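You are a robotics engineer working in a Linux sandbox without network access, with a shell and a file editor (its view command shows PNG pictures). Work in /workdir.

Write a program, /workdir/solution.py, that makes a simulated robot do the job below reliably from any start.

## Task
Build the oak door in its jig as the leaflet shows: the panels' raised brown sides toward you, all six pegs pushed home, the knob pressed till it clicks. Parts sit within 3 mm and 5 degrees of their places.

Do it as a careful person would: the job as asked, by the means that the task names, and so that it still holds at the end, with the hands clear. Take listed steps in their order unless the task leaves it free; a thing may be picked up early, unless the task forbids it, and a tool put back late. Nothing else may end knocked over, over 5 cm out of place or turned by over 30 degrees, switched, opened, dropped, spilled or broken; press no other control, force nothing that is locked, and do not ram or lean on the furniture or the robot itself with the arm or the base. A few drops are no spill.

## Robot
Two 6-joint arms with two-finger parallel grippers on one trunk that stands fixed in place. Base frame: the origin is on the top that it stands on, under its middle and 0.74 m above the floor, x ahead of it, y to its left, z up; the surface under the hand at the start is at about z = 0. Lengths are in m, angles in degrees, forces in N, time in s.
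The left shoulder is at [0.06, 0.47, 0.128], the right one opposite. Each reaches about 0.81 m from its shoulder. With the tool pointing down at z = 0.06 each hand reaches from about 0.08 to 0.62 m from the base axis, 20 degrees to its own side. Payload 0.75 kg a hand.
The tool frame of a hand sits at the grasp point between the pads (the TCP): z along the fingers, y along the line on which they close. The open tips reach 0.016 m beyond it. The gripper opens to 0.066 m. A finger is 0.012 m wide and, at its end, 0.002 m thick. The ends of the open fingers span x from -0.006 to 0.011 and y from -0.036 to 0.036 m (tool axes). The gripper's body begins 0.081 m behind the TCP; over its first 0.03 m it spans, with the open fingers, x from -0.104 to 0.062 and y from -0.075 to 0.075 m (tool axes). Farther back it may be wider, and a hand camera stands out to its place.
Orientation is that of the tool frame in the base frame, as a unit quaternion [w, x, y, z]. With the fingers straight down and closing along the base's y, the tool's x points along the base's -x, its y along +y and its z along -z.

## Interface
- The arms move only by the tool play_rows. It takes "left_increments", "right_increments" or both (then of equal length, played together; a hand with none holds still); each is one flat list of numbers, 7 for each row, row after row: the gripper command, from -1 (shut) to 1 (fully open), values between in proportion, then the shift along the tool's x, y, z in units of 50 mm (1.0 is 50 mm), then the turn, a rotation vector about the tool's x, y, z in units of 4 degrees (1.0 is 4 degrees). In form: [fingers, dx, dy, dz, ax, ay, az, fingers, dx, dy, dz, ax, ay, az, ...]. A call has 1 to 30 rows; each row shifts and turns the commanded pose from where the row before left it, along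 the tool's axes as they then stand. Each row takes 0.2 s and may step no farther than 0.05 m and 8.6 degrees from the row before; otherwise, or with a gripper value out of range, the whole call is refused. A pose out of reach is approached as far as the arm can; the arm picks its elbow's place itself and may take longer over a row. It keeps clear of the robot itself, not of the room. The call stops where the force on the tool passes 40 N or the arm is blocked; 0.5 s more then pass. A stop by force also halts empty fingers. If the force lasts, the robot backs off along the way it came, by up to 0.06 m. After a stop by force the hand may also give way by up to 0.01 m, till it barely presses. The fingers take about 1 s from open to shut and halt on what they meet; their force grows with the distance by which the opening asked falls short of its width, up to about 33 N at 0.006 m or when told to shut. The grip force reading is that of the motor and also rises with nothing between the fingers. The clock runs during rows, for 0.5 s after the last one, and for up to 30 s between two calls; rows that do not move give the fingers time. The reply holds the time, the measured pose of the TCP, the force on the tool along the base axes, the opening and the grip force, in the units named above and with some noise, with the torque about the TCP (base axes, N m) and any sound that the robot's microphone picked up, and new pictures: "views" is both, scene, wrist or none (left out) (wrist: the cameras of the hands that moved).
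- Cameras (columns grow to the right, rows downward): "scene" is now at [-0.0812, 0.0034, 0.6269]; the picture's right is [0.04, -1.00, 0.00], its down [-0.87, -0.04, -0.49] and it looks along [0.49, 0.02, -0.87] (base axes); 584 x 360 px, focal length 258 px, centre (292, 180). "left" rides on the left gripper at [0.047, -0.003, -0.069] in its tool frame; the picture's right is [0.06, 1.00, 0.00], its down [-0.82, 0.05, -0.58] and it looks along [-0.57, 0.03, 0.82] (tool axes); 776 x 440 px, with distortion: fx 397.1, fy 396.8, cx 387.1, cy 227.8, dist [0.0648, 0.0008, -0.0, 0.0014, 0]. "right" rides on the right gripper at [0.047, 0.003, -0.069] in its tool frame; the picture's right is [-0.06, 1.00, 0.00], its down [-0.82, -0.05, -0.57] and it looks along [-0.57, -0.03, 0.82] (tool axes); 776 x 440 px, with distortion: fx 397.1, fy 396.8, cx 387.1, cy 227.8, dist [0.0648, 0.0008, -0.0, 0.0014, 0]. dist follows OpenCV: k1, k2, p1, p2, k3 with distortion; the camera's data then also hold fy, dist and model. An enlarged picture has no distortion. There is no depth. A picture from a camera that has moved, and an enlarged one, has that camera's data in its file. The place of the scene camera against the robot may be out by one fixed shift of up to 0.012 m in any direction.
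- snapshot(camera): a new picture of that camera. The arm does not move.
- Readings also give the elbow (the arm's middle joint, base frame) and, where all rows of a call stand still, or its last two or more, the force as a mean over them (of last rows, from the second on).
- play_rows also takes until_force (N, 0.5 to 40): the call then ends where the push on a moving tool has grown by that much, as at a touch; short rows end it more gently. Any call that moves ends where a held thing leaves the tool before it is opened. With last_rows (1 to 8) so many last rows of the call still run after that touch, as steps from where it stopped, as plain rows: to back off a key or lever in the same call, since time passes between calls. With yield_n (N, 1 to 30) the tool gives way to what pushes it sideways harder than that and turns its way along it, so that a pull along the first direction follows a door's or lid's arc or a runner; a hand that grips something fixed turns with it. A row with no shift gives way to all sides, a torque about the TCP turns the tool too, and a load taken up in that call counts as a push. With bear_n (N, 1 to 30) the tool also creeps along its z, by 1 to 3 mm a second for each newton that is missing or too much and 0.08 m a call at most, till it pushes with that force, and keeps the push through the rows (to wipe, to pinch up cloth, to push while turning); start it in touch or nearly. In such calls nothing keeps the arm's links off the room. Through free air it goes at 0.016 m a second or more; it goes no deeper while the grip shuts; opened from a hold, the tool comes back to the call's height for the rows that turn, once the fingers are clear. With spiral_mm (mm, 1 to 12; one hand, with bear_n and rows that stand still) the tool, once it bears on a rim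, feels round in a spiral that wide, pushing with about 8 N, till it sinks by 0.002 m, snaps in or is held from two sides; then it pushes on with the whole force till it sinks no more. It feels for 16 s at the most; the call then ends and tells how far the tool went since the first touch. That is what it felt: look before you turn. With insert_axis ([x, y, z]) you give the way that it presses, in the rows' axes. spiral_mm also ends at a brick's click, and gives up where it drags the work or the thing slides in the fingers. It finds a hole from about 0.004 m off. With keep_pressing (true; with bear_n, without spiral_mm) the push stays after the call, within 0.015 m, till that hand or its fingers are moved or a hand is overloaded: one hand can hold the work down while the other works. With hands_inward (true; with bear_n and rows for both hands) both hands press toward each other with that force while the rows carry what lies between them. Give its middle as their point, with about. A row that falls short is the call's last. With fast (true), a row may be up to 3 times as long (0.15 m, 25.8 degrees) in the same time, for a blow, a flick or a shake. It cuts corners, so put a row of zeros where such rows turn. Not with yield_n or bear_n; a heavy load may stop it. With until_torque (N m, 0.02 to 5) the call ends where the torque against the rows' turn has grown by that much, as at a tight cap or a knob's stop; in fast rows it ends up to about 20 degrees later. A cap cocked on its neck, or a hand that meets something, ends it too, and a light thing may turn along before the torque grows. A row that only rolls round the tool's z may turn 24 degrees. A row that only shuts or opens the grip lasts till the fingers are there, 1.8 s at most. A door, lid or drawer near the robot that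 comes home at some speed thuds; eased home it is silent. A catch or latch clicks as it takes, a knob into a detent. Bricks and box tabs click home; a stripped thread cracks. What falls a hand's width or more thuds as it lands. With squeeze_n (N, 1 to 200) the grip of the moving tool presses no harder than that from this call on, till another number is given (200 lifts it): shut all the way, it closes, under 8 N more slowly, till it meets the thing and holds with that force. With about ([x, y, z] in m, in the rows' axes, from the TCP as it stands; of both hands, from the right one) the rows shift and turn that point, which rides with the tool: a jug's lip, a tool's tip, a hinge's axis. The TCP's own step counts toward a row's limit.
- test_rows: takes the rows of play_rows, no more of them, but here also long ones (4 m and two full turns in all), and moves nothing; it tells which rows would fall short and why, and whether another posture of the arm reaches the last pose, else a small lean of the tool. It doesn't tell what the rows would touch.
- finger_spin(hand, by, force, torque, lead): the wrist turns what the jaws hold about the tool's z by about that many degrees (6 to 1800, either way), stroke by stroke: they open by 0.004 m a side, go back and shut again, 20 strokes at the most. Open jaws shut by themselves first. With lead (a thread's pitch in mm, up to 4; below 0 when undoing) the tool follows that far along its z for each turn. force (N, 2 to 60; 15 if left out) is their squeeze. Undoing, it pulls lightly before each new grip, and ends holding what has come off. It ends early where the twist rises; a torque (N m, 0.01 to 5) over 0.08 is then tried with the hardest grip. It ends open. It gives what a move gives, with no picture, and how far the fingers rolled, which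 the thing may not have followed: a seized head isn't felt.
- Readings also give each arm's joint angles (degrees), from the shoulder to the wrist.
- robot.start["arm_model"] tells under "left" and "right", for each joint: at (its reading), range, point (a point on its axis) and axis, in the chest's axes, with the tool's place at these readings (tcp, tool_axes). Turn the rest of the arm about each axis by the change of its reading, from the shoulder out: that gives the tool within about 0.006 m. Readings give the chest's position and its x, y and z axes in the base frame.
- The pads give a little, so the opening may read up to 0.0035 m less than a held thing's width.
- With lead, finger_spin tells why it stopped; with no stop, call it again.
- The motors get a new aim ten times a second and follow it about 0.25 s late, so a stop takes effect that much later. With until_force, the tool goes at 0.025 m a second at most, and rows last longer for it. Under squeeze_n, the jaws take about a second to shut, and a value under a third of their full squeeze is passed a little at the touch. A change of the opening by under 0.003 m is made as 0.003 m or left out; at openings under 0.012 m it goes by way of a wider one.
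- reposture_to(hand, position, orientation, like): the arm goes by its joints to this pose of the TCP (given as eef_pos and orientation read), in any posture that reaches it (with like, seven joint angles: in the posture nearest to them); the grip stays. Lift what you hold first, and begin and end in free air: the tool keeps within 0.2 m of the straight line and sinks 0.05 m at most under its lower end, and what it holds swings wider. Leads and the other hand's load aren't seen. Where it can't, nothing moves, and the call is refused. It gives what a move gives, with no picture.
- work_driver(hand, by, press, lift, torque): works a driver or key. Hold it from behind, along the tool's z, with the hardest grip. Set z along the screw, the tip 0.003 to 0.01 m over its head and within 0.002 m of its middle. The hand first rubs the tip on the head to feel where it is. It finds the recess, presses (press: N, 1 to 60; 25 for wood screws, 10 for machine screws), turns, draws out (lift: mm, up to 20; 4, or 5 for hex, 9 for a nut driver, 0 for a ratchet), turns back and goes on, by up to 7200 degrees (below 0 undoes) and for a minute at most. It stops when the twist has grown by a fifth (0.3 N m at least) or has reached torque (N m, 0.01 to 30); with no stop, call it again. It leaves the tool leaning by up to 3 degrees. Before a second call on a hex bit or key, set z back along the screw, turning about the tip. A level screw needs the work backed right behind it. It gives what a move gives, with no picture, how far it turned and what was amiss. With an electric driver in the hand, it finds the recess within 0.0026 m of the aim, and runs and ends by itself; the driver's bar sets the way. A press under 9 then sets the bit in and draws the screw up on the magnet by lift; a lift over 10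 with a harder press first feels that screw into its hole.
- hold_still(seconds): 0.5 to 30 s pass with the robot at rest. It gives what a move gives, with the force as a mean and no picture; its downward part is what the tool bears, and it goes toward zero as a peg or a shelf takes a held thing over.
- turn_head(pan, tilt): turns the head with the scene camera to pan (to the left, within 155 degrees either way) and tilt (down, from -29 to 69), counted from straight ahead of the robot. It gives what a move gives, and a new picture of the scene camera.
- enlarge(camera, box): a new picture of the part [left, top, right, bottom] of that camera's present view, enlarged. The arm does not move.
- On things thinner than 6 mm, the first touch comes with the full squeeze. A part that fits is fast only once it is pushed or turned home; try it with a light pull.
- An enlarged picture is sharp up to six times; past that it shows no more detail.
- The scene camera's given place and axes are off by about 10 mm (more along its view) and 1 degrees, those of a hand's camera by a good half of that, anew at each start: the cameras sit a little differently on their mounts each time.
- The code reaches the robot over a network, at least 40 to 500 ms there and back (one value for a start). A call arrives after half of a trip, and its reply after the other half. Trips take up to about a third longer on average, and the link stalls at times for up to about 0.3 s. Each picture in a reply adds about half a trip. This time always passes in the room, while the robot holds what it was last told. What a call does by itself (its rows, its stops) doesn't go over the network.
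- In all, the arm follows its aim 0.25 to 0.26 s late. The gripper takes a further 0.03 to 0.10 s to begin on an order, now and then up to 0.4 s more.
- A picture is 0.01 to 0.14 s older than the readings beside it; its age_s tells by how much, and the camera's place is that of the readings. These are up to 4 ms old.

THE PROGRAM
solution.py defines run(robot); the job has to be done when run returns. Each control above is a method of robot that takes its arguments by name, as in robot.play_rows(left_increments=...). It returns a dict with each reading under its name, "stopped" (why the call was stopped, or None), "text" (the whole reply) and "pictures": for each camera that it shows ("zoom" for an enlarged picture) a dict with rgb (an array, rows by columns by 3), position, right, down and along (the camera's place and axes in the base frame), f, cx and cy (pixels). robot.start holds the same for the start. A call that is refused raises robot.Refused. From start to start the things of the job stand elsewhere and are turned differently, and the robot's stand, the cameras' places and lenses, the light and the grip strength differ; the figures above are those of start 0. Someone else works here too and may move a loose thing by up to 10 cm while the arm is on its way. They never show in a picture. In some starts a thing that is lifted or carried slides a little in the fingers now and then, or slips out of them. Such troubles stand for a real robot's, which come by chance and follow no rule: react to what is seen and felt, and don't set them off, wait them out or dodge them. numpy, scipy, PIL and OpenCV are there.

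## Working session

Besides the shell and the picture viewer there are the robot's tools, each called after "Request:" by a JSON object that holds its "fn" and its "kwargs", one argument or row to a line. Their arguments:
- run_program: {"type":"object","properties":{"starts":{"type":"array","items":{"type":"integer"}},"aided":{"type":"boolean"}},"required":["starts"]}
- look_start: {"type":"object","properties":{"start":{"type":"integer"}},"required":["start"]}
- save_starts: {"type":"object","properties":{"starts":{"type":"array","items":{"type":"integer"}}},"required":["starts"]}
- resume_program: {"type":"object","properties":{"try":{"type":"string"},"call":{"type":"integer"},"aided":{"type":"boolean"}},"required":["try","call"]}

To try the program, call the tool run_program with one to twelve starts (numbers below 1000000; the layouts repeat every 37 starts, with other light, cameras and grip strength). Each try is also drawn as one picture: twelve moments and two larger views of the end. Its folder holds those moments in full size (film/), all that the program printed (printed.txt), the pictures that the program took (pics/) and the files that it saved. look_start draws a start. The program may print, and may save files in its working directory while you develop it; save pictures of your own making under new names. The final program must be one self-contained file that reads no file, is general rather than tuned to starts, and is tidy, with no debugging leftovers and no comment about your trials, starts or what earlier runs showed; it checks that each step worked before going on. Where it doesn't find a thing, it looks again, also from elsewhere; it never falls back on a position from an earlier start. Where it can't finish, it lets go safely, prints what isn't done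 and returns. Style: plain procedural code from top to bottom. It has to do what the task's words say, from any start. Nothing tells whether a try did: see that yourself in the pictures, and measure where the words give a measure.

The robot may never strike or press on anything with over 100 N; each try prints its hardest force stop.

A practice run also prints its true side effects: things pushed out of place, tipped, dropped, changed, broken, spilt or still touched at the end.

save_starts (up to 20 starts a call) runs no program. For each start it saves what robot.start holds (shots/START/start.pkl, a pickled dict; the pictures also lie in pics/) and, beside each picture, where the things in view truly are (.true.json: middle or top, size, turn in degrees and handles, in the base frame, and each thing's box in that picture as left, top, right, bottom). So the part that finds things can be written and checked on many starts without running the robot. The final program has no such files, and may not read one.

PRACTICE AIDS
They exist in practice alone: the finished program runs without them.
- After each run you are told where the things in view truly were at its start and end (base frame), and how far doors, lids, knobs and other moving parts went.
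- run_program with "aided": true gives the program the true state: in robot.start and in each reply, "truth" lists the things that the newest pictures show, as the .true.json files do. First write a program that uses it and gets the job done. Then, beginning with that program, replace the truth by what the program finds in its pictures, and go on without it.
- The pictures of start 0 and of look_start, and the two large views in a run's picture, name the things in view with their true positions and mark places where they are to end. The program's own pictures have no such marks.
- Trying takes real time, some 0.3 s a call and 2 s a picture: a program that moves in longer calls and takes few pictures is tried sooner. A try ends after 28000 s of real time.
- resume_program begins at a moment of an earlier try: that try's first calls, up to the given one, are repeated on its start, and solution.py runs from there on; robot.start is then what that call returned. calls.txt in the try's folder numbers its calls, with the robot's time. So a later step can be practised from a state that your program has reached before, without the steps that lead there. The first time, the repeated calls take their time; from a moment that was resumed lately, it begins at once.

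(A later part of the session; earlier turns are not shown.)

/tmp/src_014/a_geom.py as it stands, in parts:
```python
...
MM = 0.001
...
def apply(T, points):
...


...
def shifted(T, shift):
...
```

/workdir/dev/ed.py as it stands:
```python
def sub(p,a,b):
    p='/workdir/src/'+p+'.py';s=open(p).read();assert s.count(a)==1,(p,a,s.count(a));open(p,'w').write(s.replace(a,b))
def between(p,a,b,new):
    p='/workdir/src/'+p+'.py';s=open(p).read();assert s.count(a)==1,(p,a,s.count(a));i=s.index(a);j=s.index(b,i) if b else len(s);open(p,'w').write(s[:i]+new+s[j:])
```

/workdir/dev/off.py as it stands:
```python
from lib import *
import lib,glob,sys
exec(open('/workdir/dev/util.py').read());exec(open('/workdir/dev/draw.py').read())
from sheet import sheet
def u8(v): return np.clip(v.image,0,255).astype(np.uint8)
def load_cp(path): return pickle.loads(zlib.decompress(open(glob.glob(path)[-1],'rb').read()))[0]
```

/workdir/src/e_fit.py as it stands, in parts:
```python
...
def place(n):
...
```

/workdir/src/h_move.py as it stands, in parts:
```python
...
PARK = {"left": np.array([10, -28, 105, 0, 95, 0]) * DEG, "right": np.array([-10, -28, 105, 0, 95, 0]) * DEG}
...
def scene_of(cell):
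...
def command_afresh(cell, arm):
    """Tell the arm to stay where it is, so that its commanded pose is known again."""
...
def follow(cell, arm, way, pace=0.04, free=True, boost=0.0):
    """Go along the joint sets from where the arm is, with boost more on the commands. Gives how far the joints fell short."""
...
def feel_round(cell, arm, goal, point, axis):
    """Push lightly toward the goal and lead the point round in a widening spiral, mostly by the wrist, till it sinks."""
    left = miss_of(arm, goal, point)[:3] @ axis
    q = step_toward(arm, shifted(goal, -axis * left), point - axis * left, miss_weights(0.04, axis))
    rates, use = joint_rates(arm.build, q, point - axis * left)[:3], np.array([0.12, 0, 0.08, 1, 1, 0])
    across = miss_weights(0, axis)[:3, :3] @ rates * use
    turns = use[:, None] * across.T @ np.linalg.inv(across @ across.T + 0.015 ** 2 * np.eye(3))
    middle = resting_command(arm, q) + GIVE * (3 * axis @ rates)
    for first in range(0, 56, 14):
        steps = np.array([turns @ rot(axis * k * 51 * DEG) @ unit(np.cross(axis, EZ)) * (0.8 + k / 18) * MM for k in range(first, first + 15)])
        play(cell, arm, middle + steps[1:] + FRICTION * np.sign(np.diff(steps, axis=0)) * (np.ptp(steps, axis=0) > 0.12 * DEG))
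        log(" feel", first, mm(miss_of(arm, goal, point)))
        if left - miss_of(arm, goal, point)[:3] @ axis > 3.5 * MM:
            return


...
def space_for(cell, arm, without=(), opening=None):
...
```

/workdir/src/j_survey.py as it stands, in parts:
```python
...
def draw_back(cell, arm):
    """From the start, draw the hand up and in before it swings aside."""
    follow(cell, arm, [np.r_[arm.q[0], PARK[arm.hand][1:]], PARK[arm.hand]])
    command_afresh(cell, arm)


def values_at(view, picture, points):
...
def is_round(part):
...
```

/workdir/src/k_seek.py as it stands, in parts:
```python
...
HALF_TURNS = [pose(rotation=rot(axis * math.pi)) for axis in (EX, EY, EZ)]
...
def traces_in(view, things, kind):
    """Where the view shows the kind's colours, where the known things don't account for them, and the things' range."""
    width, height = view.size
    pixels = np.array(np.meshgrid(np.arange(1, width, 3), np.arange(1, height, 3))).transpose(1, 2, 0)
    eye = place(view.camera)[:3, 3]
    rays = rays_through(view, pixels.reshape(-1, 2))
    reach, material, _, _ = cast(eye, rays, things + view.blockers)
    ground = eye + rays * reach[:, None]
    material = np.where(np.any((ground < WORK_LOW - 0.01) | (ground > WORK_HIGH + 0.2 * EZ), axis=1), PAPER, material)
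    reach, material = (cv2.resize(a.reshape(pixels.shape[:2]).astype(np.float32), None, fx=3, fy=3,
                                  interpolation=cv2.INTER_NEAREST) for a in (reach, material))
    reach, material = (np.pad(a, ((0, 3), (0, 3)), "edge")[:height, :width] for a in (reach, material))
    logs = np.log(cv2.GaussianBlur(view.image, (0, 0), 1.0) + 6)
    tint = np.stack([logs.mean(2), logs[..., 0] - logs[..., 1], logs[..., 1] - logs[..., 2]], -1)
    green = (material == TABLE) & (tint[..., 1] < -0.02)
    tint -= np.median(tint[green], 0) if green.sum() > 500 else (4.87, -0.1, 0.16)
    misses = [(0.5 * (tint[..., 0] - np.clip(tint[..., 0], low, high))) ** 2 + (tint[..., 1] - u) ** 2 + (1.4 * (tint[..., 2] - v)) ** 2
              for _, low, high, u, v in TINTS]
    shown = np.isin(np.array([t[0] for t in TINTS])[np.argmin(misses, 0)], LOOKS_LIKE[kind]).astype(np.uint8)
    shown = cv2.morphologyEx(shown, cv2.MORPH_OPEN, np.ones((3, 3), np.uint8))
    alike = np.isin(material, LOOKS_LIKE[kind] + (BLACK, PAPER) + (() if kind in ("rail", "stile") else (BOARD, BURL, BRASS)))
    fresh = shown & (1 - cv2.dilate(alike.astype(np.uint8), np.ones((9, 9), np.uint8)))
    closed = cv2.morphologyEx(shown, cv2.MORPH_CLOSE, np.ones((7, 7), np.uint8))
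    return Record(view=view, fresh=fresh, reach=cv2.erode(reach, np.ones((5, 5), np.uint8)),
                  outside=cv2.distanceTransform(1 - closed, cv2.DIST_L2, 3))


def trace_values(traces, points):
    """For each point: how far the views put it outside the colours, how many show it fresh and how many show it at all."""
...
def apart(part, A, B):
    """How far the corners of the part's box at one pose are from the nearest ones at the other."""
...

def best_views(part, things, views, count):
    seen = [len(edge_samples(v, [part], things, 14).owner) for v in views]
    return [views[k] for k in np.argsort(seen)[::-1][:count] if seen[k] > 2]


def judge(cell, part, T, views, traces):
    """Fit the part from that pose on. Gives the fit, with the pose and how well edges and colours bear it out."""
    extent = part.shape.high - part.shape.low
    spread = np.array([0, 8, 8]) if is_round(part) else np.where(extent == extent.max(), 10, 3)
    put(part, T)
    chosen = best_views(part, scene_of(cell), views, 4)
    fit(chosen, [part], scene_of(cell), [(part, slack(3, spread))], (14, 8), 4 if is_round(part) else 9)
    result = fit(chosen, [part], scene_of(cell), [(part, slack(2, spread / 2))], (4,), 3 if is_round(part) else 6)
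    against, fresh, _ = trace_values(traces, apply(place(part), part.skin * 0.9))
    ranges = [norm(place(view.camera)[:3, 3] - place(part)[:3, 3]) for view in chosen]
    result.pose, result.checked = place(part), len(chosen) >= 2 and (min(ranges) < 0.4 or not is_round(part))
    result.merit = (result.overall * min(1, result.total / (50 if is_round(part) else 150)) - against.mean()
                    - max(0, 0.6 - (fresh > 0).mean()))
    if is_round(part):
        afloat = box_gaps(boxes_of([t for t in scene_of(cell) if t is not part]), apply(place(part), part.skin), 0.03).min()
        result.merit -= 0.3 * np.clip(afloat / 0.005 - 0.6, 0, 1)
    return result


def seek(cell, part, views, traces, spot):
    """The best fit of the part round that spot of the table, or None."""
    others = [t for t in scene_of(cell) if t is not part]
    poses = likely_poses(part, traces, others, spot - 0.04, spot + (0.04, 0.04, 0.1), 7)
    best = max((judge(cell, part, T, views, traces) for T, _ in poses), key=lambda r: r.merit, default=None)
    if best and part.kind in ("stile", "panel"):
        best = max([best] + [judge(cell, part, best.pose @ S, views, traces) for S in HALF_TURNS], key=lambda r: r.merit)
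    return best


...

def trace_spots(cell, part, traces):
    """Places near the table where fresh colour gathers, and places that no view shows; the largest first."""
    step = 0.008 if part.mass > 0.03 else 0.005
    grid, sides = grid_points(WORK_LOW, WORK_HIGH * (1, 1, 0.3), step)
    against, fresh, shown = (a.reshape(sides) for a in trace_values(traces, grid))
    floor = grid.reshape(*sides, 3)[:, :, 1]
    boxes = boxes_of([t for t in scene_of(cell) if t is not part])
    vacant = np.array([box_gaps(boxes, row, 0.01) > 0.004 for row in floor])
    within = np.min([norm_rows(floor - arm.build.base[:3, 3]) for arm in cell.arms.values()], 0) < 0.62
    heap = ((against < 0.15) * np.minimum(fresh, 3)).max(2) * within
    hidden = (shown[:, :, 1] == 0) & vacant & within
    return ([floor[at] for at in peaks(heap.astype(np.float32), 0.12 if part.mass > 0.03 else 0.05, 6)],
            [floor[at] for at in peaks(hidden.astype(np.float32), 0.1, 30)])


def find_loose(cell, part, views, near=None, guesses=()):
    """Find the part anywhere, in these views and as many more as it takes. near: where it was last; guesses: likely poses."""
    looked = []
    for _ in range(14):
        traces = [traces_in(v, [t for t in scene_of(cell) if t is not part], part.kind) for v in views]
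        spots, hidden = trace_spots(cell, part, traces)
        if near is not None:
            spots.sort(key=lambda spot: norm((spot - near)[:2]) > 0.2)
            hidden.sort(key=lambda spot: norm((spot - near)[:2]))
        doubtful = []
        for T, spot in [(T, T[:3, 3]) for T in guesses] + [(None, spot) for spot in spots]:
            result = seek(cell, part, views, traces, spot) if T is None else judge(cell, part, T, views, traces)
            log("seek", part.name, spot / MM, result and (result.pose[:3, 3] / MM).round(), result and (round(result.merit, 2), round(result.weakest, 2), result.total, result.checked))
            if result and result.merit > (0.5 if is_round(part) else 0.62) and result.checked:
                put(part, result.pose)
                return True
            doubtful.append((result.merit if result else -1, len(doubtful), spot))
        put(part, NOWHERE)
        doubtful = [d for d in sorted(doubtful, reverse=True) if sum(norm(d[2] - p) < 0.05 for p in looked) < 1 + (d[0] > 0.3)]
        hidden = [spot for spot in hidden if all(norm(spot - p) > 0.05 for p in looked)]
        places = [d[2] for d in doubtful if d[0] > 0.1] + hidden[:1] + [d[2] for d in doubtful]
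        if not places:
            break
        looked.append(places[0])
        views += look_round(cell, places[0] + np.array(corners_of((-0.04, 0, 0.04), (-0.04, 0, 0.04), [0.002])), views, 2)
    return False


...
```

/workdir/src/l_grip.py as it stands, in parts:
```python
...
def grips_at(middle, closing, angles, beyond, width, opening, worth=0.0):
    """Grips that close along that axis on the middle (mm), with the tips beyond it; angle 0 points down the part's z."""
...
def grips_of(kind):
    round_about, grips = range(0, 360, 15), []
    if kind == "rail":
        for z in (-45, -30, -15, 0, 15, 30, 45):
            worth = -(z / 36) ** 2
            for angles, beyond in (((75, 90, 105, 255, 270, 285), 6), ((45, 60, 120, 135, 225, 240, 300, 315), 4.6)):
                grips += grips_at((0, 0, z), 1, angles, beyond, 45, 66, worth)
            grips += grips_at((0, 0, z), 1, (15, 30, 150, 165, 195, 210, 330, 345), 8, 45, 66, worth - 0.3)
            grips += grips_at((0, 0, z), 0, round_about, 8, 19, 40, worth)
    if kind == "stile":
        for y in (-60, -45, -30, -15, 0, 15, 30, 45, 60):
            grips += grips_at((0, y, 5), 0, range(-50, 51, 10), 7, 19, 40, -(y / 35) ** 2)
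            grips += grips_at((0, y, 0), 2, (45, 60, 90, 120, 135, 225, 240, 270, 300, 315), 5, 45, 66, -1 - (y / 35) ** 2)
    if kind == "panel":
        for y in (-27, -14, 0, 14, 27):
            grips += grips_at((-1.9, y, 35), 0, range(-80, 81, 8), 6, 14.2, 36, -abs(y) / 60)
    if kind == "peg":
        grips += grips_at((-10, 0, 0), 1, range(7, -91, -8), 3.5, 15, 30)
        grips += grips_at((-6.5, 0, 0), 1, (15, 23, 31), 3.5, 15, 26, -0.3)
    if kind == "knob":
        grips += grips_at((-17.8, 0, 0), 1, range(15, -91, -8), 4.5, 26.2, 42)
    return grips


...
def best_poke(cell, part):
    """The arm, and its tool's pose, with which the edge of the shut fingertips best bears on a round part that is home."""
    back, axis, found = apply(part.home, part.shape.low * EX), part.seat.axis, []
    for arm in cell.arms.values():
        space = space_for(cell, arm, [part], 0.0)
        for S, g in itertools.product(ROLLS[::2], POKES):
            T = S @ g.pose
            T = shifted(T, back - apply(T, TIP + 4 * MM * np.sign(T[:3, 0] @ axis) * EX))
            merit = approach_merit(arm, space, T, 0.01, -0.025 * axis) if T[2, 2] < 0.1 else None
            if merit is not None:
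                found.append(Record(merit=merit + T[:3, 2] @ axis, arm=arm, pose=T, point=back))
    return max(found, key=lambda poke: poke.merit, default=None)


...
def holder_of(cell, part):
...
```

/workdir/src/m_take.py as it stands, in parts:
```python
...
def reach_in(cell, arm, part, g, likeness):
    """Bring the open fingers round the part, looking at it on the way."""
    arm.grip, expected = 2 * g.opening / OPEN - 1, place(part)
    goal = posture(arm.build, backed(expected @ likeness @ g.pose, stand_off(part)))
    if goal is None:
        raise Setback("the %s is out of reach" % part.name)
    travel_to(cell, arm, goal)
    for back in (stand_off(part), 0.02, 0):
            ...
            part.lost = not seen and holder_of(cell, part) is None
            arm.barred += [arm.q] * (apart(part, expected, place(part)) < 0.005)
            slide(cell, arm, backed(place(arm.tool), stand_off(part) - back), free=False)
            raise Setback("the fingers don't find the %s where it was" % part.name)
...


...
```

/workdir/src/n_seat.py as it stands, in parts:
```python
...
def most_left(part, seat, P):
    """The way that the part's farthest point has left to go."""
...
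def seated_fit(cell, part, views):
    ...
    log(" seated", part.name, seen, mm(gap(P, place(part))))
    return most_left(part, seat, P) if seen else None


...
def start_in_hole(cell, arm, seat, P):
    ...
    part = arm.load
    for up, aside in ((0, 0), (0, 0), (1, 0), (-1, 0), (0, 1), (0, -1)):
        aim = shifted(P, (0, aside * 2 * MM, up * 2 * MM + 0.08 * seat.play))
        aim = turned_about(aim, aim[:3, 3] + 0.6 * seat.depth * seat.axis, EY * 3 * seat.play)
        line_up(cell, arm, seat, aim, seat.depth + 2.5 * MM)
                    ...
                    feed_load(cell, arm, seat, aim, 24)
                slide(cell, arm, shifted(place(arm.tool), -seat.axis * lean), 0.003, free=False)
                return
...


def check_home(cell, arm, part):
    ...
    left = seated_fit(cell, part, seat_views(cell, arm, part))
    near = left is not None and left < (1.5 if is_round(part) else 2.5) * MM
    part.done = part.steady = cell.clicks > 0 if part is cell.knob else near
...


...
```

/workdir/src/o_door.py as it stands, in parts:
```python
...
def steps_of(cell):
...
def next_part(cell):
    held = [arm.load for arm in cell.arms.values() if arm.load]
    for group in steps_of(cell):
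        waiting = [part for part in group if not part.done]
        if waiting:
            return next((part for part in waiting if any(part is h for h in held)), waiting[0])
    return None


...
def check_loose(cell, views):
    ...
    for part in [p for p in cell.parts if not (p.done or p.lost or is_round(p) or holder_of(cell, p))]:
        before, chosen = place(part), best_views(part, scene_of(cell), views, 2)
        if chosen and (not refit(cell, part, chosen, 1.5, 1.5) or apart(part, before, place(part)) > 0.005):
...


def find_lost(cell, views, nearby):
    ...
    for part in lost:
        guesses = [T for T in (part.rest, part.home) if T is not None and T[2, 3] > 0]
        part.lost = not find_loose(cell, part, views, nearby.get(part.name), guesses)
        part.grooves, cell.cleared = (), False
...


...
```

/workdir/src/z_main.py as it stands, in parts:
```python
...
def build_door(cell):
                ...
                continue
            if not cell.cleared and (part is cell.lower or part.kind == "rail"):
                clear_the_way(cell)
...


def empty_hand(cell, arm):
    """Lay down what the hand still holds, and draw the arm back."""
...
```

```bash
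cd /workdir/dev; python3 - <<'E'
from ed import *
sub('j_survey','''    follow(cell, arm, [np.r_[arm.q[0], PARK[arm.hand][1:]], PARK[arm.hand]])
    command_afresh(cell, arm)
''','''    follow(cell, arm, [np.r_[arm.q[0], PARK[arm.hand][1:]], PARK[arm.hand]], free=False)
    command_afresh(cell, arm)
''')
sub('m_take','''            arm.barred += [arm.q] * (apart(part, expected, place(part)) < 0.005)
''','''            if apart(part, expected, place(part)) < 0.005:
                arm.barred.append(arm.q)
''')
sub('n_seat','''    return most_left(part, seat, P) if seen else None''','''    return (way_left if is_round(part) else most_left)(part, seat, P) if seen else None''')
sub('n_seat','''    near = left is not None and left < (1.5 if is_round(part) else 2.5) * MM''','''    near = left is not None and left < (2.5 if not is_round(part) else 2.0 if part.pokes else 1.0) * MM''')
sub('n_seat','''    for up, aside in ((0, 0), (0, 0), (1, 0), (-1, 0), (0, 1), (0, -1)):
        aim = shifted(P, (0, aside * 2 * MM, up * 2 * MM + 0.08 * seat.play))
''','''    for aside, up in ((0, 0), (0, 1.6), (0, -1.6), (0, 0), (1.6, 0.5), (-1.6, 0.5), (0, 3), (0, -3)):
        aim = shifted(P, (0, aside * MM, up * MM + 0.11 * seat.play))
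''')
sub('n_seat','''shifted(place(arm.tool), -seat.axis * lean), 0.003''','''shifted(place(arm.tool), -seat.axis * 0.8 * lean), 0.003''')
sub('h_move','for first in range(0, 56, 14):','for first in range(0, 42, 14):')
sub('h_move','(0.8 + k / 18) * MM','(1 + k / 15) * MM')
# grips
sub('l_grip','''            grips += grips_at((0, 0, z), 0, round_about, 8, 19, 40, worth)
''','''            grips += grips_at((0, 0, z), 0, round_about, 8, 19, 40, worth)
            for side in (-1, 1):
                grips += grips_at((0, 11 * side, z), 0, np.arange(-45, 46, 15) - 90 * side, 3, 19, 29, worth - 0.7)
''')
sub('l_grip','''            grips += grips_at((0, y, 5), 0, range(-50, 51, 10), 7, 19, 40, -(y / 35) ** 2)
''','''            grips += grips_at((0, y, 5), 0, range(-50, 51, 10), 7, 19, 40, -(y / 35) ** 2)
            grips += grips_at((0, y, 11), 0, range(-45, 46, 15), 3, 19, 29, -0.7 - (y / 35) ** 2)
            grips += grips_at((0, y, -5), 0, range(135, 226, 15), 7, 19, 40, -(y / 35) ** 2)
''')
sub('l_grip','''    for arm in cell.arms.values():
        space = space_for(cell, arm, [part], 0.0)''','''    for arm in [arm for arm in cell.arms.values() if arm.load is None]:
        space = space_for(cell, arm, [part], 0.0)''')
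# seeking
sub('k_seek','''        best = max([best] + [judge(cell, part, best.pose @ S, views, traces) for S in HALF_TURNS], key=lambda r: r.merit)
''','''        turned = [best] + [judge(cell, part, best.pose @ S, views, traces) for S in HALF_TURNS]
        best = max(turned, key=lambda r: r.total * (r.merit - best.merit + 0.3))
''')
sub('k_seek','''    against, fresh, _ = trace_values(traces, apply(place(part), part.skin * 0.9))
''','''    against, fresh, _ = trace_values([t for t in traces if any(t.view is v for v in chosen)], apply(place(part), part.skin * 0.9))
''')
sub('k_seek','''    return Record(view=view, fresh=fresh, reach''','''    return Record(view=view, fresh=fresh, bare=misses[0] < 0.07 ** 2, reach''')
sub('k_seek','''def trace_spots(''','''def on_table(traces, floor):
    """Which points of a grid at the table's height lie within the rows and columns in which bare table shows."""
    bare = np.any([values_at(t.view, t.bare, floor) for t in traces], 0)
    spans = [bare.mean(axis) > 0.12 for axis in (1, 0)]
    return np.outer(*[np.maximum.accumulate(s) & np.maximum.accumulate(s[::-1])[::-1] for s in spans])


def trace_spots(''')
sub('k_seek','''for arm in cell.arms.values()], 0) < 0.62
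''','''for arm in cell.arms.values()], 0) < 0.62
    within &= on_table(traces, floor * (1, 1, 0))
''')
sub('k_seek','''    looked = []
    for _ in range(14):
''','''    looked = []
    guesses = [T for T in guesses if all(apart(part, T, place(other)) > 0.012 for other in cell.parts if other is not part)]
    for _ in range(14):
''')
sub('k_seek','''            doubtful.append((result.merit if result else -1, len(doubtful), spot))
''','''            doubtful.append((-1 if not result else result.merit if result.checked or T is None else 0.3, len(doubtful), spot))
''')
sub('o_door','''        guesses = [T for T in (part.rest, part.home) if T is not None and T[2, 3] > 0]
''','''        alike = [part] + [other for other in lost if other is not part and other.kind == part.kind != "stile"]
        guesses = [T for other in alike for T in (other.rest, other.home) if T is not None and T[2, 3] > 0]
''')
sub('k_seek','''def best_views(part, things, views, count):''','''def best_views(part, things, views, count, least=3):''')
sub('k_seek','if seen[k] > 2]','if seen[k] >= least]')
sub('o_door','best_views(part, scene_of(cell), views, 2)','best_views(part, scene_of(cell), views, 2, 10)')
sub('o_door','''    held = [arm.load for arm in cell.arms.values() if arm.load]
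    for group in steps_of(cell):
        waiting = [part for part in group if not part.done]
        if waiting:
            return next((part for part in waiting if any(part is h for h in held)), waiting[0])
    return None
''','''    """The first part that isn't home, and of its group one that is in a hand. Pegs that crept out wait for a knob in the hand."""
    if holder_of(cell, cell.knob):
        return cell.knob
    for group in steps_of(cell):
        waiting = [part for part in group if not part.done]
        if waiting:
            return next((part for part in waiting if holder_of(cell, part)), waiting[0])
    return None
''')
sub('z_main','''            if not cell.cleared and''','''            for arm in cell.arms.values():
                if arm.load and arm.load is not part:
                    empty_hand(cell, arm)
            if not cell.cleared and''')
E
cd ..; cat dev/pegplan.py; sed -n 27,118p src/j_survey.py | cut -c1-170
```

```text
from off import *
from multiprocessing import Pool
lib.log=lambda *a:None
def job(a):
    run,dx,dy=a
    cell=load_cp('runs/016_start14/cp_knobstile*');other=load_cp('runs/016_start%d/cp_start*'%run)
    sh=np.array([0.3+dx,-0.02+dy,0])-cell.kit.local[:3,3];sh[2]=0
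    cell.kit.local=shifted(cell.kit.local,sh)
    for t in cell.parts+[cell.leaflet]:
        if t.parent is None: t.local=shifted(t.local,sh)
    for h,arm in cell.arms.items(): arm.build=other.arms[h].build;arm.q=PARK[h];pose_arm(arm)
    out=[]
    for k in range(7):
        part=next_part(cell);t=time.time()
        plan=best_plan(cell,part,seats_for(cell,part))
        if plan is None: out.append('NONE');part.done=True;put(part,NOWHERE);continue
        tag=''
        if plan.put.seat.name=='table':
            put(part,plan.put.pose);plan=best_plan(cell,part,seats_for(cell,part));tag='T'
        P=plan.put.pose;T=P@plan.grip.pose;D=inv(door_axes(cell))@P
        out.append('%s%s%s%+d:%.0f%s(%.1f)'%(tag,plan.arm.hand[0],'lo' if D[2,3]<0.1 else 'up',round(D[1,3]/0.157),math.degrees(math.asin(T[0,2])),'' if T[0,0]>0 else 'b',plan.merit))
        put(part,P);part.done=True
    return a,out
if __name__=='__main__':
    with Pool(4) as p:
        for a,o in p.imap(job,[(r,dx,dy) for k,(dx,dy) in enumerate([(dx,dy) for dx in (0,0.05) for dy in (-0.15,-0.1,-0.05,0,0.05,0.1,0.15)]) for r in ([14,16,18,24,3,19][k%6],)]): print(a,*o,flush=True)
def table_views(cell):
    """Enlarged head pictures that together cover the table."""
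    whole = Record(camera=cell.head, f=cell.robot.start["pictures"]["scene"]["f"], centre=np.zeros(2))
    size = np.array(cell.robot.start["pictures"]["scene"]["rgb"].shape[1::-1])
    rays = rays_through(whole, np.array(corners_of((-0.29, 0, 0.29), (-0.13, 0.19))) * size)
    return [head_view(cell, place(cell.head)[:3, 3] + ray, 2.9) for ray in rays]


def find_kit(cell, overview):
    cell.kit = node(pose((0.3, 0, 0)))
    cell.fixtures = [thing(name, s, pose(at), cell.kit) for name, (s, at) in FIXTURES.items()]
    cell.jig = cell.fixtures[0]
    eye = place(cell.head)[:3, 3]
    rays = unit(apply(cell.kit.local, corners_of(np.arange(-0.13, 0.14, 0.012), np.arange(-0.48, 0.48, 0.012), [0])) - eye)
    reach, _, _, owner = cast(eye, rays, cell.fixtures)
    points = apply(inv(cell.kit.local), eye + rays * reach[:, None])
    logs = np.log(overview.image + 14)
    yellow = np.clip((logs[..., 0] + logs[..., 1]) / 2 - logs[..., 2] + 0.5 * (logs[..., 0] - logs[..., 1]), 0, None)
    yellow = np.clip(yellow - np.median(yellow), 0, 0.3)
    cell.kit.local, _ = best_spot(overview, yellow, points[owner >= 0][::2], points[owner < 0][::2],
                                  np.arange(0.15, 0.5, 0.008), np.arange(-0.3, 0.3, 0.008), np.arange(-9, 10, 3) * DEG)
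    views = table_views(cell)
    free = [(cell.kit, slack((8, 8, 0), (0, 0, 1.5)))]
    fit(views, cell.fixtures, cell.fixtures, free, (30,), 8)
    result = fit(views, cell.fixtures, cell.fixtures, free + [(cell.head, slack((6, 6, 14), 0.7))], (24, 10, 4), 6)
    return result.overall > 0.4, views


def find_leaflet(cell, overview, views):
    bright = np.clip((overview.image.min(2) - np.median(overview.image.min(2))) / 60, 0, 1)
    up, along = np.meshgrid(np.linspace(0.02, 0.6, 8), np.linspace(-0.2, 0.2, 21))
    inside = np.column_stack([-0.0965 + 0.095 * up.ravel(), along.ravel(), 0.265 * up.ravel()])
    outside = np.vstack([inside[up.ravel() < 0.2] * (1, 1, 0) - (0.03, 0, 0),
                         inside[along.ravel() > 0.16] + (0, 0.04, 0), inside[along.ravel() < -0.16] - (0, 0.04, 0)])
    T, _ = best_spot(overview, bright, inside, outside, np.arange(0.5, 0.8, 0.008), np.arange(-0.5, 0.5, 0.008),
                     np.arange(-12, 13, 3) * DEG)
    cell.leaflet = thing("leaflet", LEAFLET, T)
    return fit([overview] + views, [cell.leaflet], scene_of(cell), [(cell.leaflet, slack((8, 8, 0), (0, 0, 2)))], (20, 5))


def new_part(cell, kind, name, its_shape, mass, T):
    part = thing(name, its_shape, T)
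    part.kind, part.mass, part.skin, part.steady, part.done = kind, mass, surface_points(its_shape), False, False
    part.grooves, part.lost, part.rest, part.seat, part.home, part.pokes = (), False, np.array(T), None, None, 0
    cell.parts.append(part)
    return part


def is_round(part):
    return part.kind in ("peg", "knob")


def fill_racks(cell):
    """Suppose each racked part in its rack; all are looked for before they are taken."""
    def at(x, y, z):
        return cell.kit.local @ pose((x, y, z))
    cell.lower = new_part(cell, "stile", "plain stile", PLAIN_STILE, 0.18, at(0.1, 0.19, 0.0305))
    cell.upper = new_part(cell, "stile", "knob stile", KNOB_STILE, 0.18, at(0.16, 0.19, 0.0305))
    cell.panels = [new_part(cell, "panel", "panel %d" % (i + 1), PANEL, 0.12, at(x, -0.33, 0.0795)) for i, x in enumerate((0.01, 0.085))]
    cell.pegs = [new_part(cell, "peg", "peg %d" % (i + 1), PEG, 0.004, at(x, y, 0.0297)) for i, (x, y) in enumerate(PEG_HOMES)]
    cell.knob = new_part(cell, "knob", "knob", KNOB, 0.01, at(0.015, 0.4025, 0.0297))


def look_round(cell, points, before, count, facing=None):
    """Hand pictures of a place from the sides that show most of its points and differ most from those seen before.

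    With facing, they are close-ups of a face that is turned that way."""
    middle, views = points.mean(0), []
    ranges, room, lowest = ((0.24, 0.32), 0.05, 0.15) if facing is None else ((0.15, 0.3), 0.025, 0.07)
    for arm in sorted(cell.arms.values(), key=lambda arm: norm(arm.build.base[:3, 3] - middle)):
        if arm.load is not None or len(views) == count:
            continue
        if other_arm(cell, arm).load is None:
            park(cell, other_arm(cell, arm))
        arm.grip, choices = 1.0, []
        for q in look_postures(arm, space_for(cell, arm, opening=OPEN), [middle], ranges, 62 * DEG, 90, room, len(before)):
            T = forward(arm.build, q)
            eye = (T @ arm.camera.local)[:3, 3]
            shown = np.mean(cast(eye, unit(points - eye), scene_of(cell))[0] > norm_rows(points - eye) - 0.005)
            shown *= 1 if facing is None else 2 * unit(eye - middle) @ facing
            if T[2, 3] > lowest and shown > (0.1 if facing is None else 0.35):
                choices.append((q, unit(eye - middle), shown))
        while choices and len(views) < count:
            seen = np.array([unit(place(v.camera)[:3, 3] - middle) for v in before + views])
            worth = [3 * shown + norm_rows(seen.reshape(-1, 3) - side).min(initial=1.0) * 2 - 0.6 * travel(arm.q, q) for q, side, shown in choices]
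            try:
                travel_to(cell, arm, choices.pop(int(np.argmax(worth)))[0])
            except Setback:
                continue
            view = look(cell, arm)
            views.append(frozen(view if facing is None else wrist_view(cell, arm, middle, 2.0)))
    return views
```

```bash
cd /workdir; wc -l src/*.py; ls runs | tail -20
```

```text
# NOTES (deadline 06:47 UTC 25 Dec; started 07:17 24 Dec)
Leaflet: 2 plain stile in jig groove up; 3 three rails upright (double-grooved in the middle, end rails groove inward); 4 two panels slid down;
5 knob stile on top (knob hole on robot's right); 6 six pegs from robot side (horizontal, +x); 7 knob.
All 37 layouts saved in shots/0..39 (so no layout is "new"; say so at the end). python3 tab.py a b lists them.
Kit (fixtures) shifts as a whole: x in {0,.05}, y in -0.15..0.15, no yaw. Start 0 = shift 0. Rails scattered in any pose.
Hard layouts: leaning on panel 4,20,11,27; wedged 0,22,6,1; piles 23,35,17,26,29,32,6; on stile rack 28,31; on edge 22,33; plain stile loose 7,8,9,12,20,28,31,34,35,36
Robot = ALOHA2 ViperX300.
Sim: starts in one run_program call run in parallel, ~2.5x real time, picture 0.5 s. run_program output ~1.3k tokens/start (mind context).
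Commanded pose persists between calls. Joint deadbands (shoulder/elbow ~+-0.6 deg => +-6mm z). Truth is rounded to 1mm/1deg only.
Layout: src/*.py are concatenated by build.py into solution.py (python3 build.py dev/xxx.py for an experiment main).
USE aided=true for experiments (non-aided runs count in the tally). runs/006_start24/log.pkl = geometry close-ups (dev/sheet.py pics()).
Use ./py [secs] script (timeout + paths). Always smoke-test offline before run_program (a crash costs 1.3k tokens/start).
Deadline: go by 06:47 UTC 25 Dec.
    74 src/a_geom.py
   108 src/b_kin.py
    74 src/c_shapes.py
   102 src/d_kit.py
   244 src/e_fit.py
    86 src/f_body.py
   131 src/g_plan.py
   278 src/h_move.py
   204 src/i_see.py
   118 src/j_survey.py
   277 src/k_seek.py
   297 src/l_grip.py
   243 src/m_take.py
   211 src/n_seat.py
   161 src/o_door.py
    90 src/z_main.py
  2698 total
016_start24
016_start3
017_start24
018_start14
019_start14
020_start24
021_start18
022_start18
023_start0
023_start14
023_start16
023_start17
023_start2
023_start22
023_start23
023_start24
023_start28
023_start4
023_start5
023_start9
```

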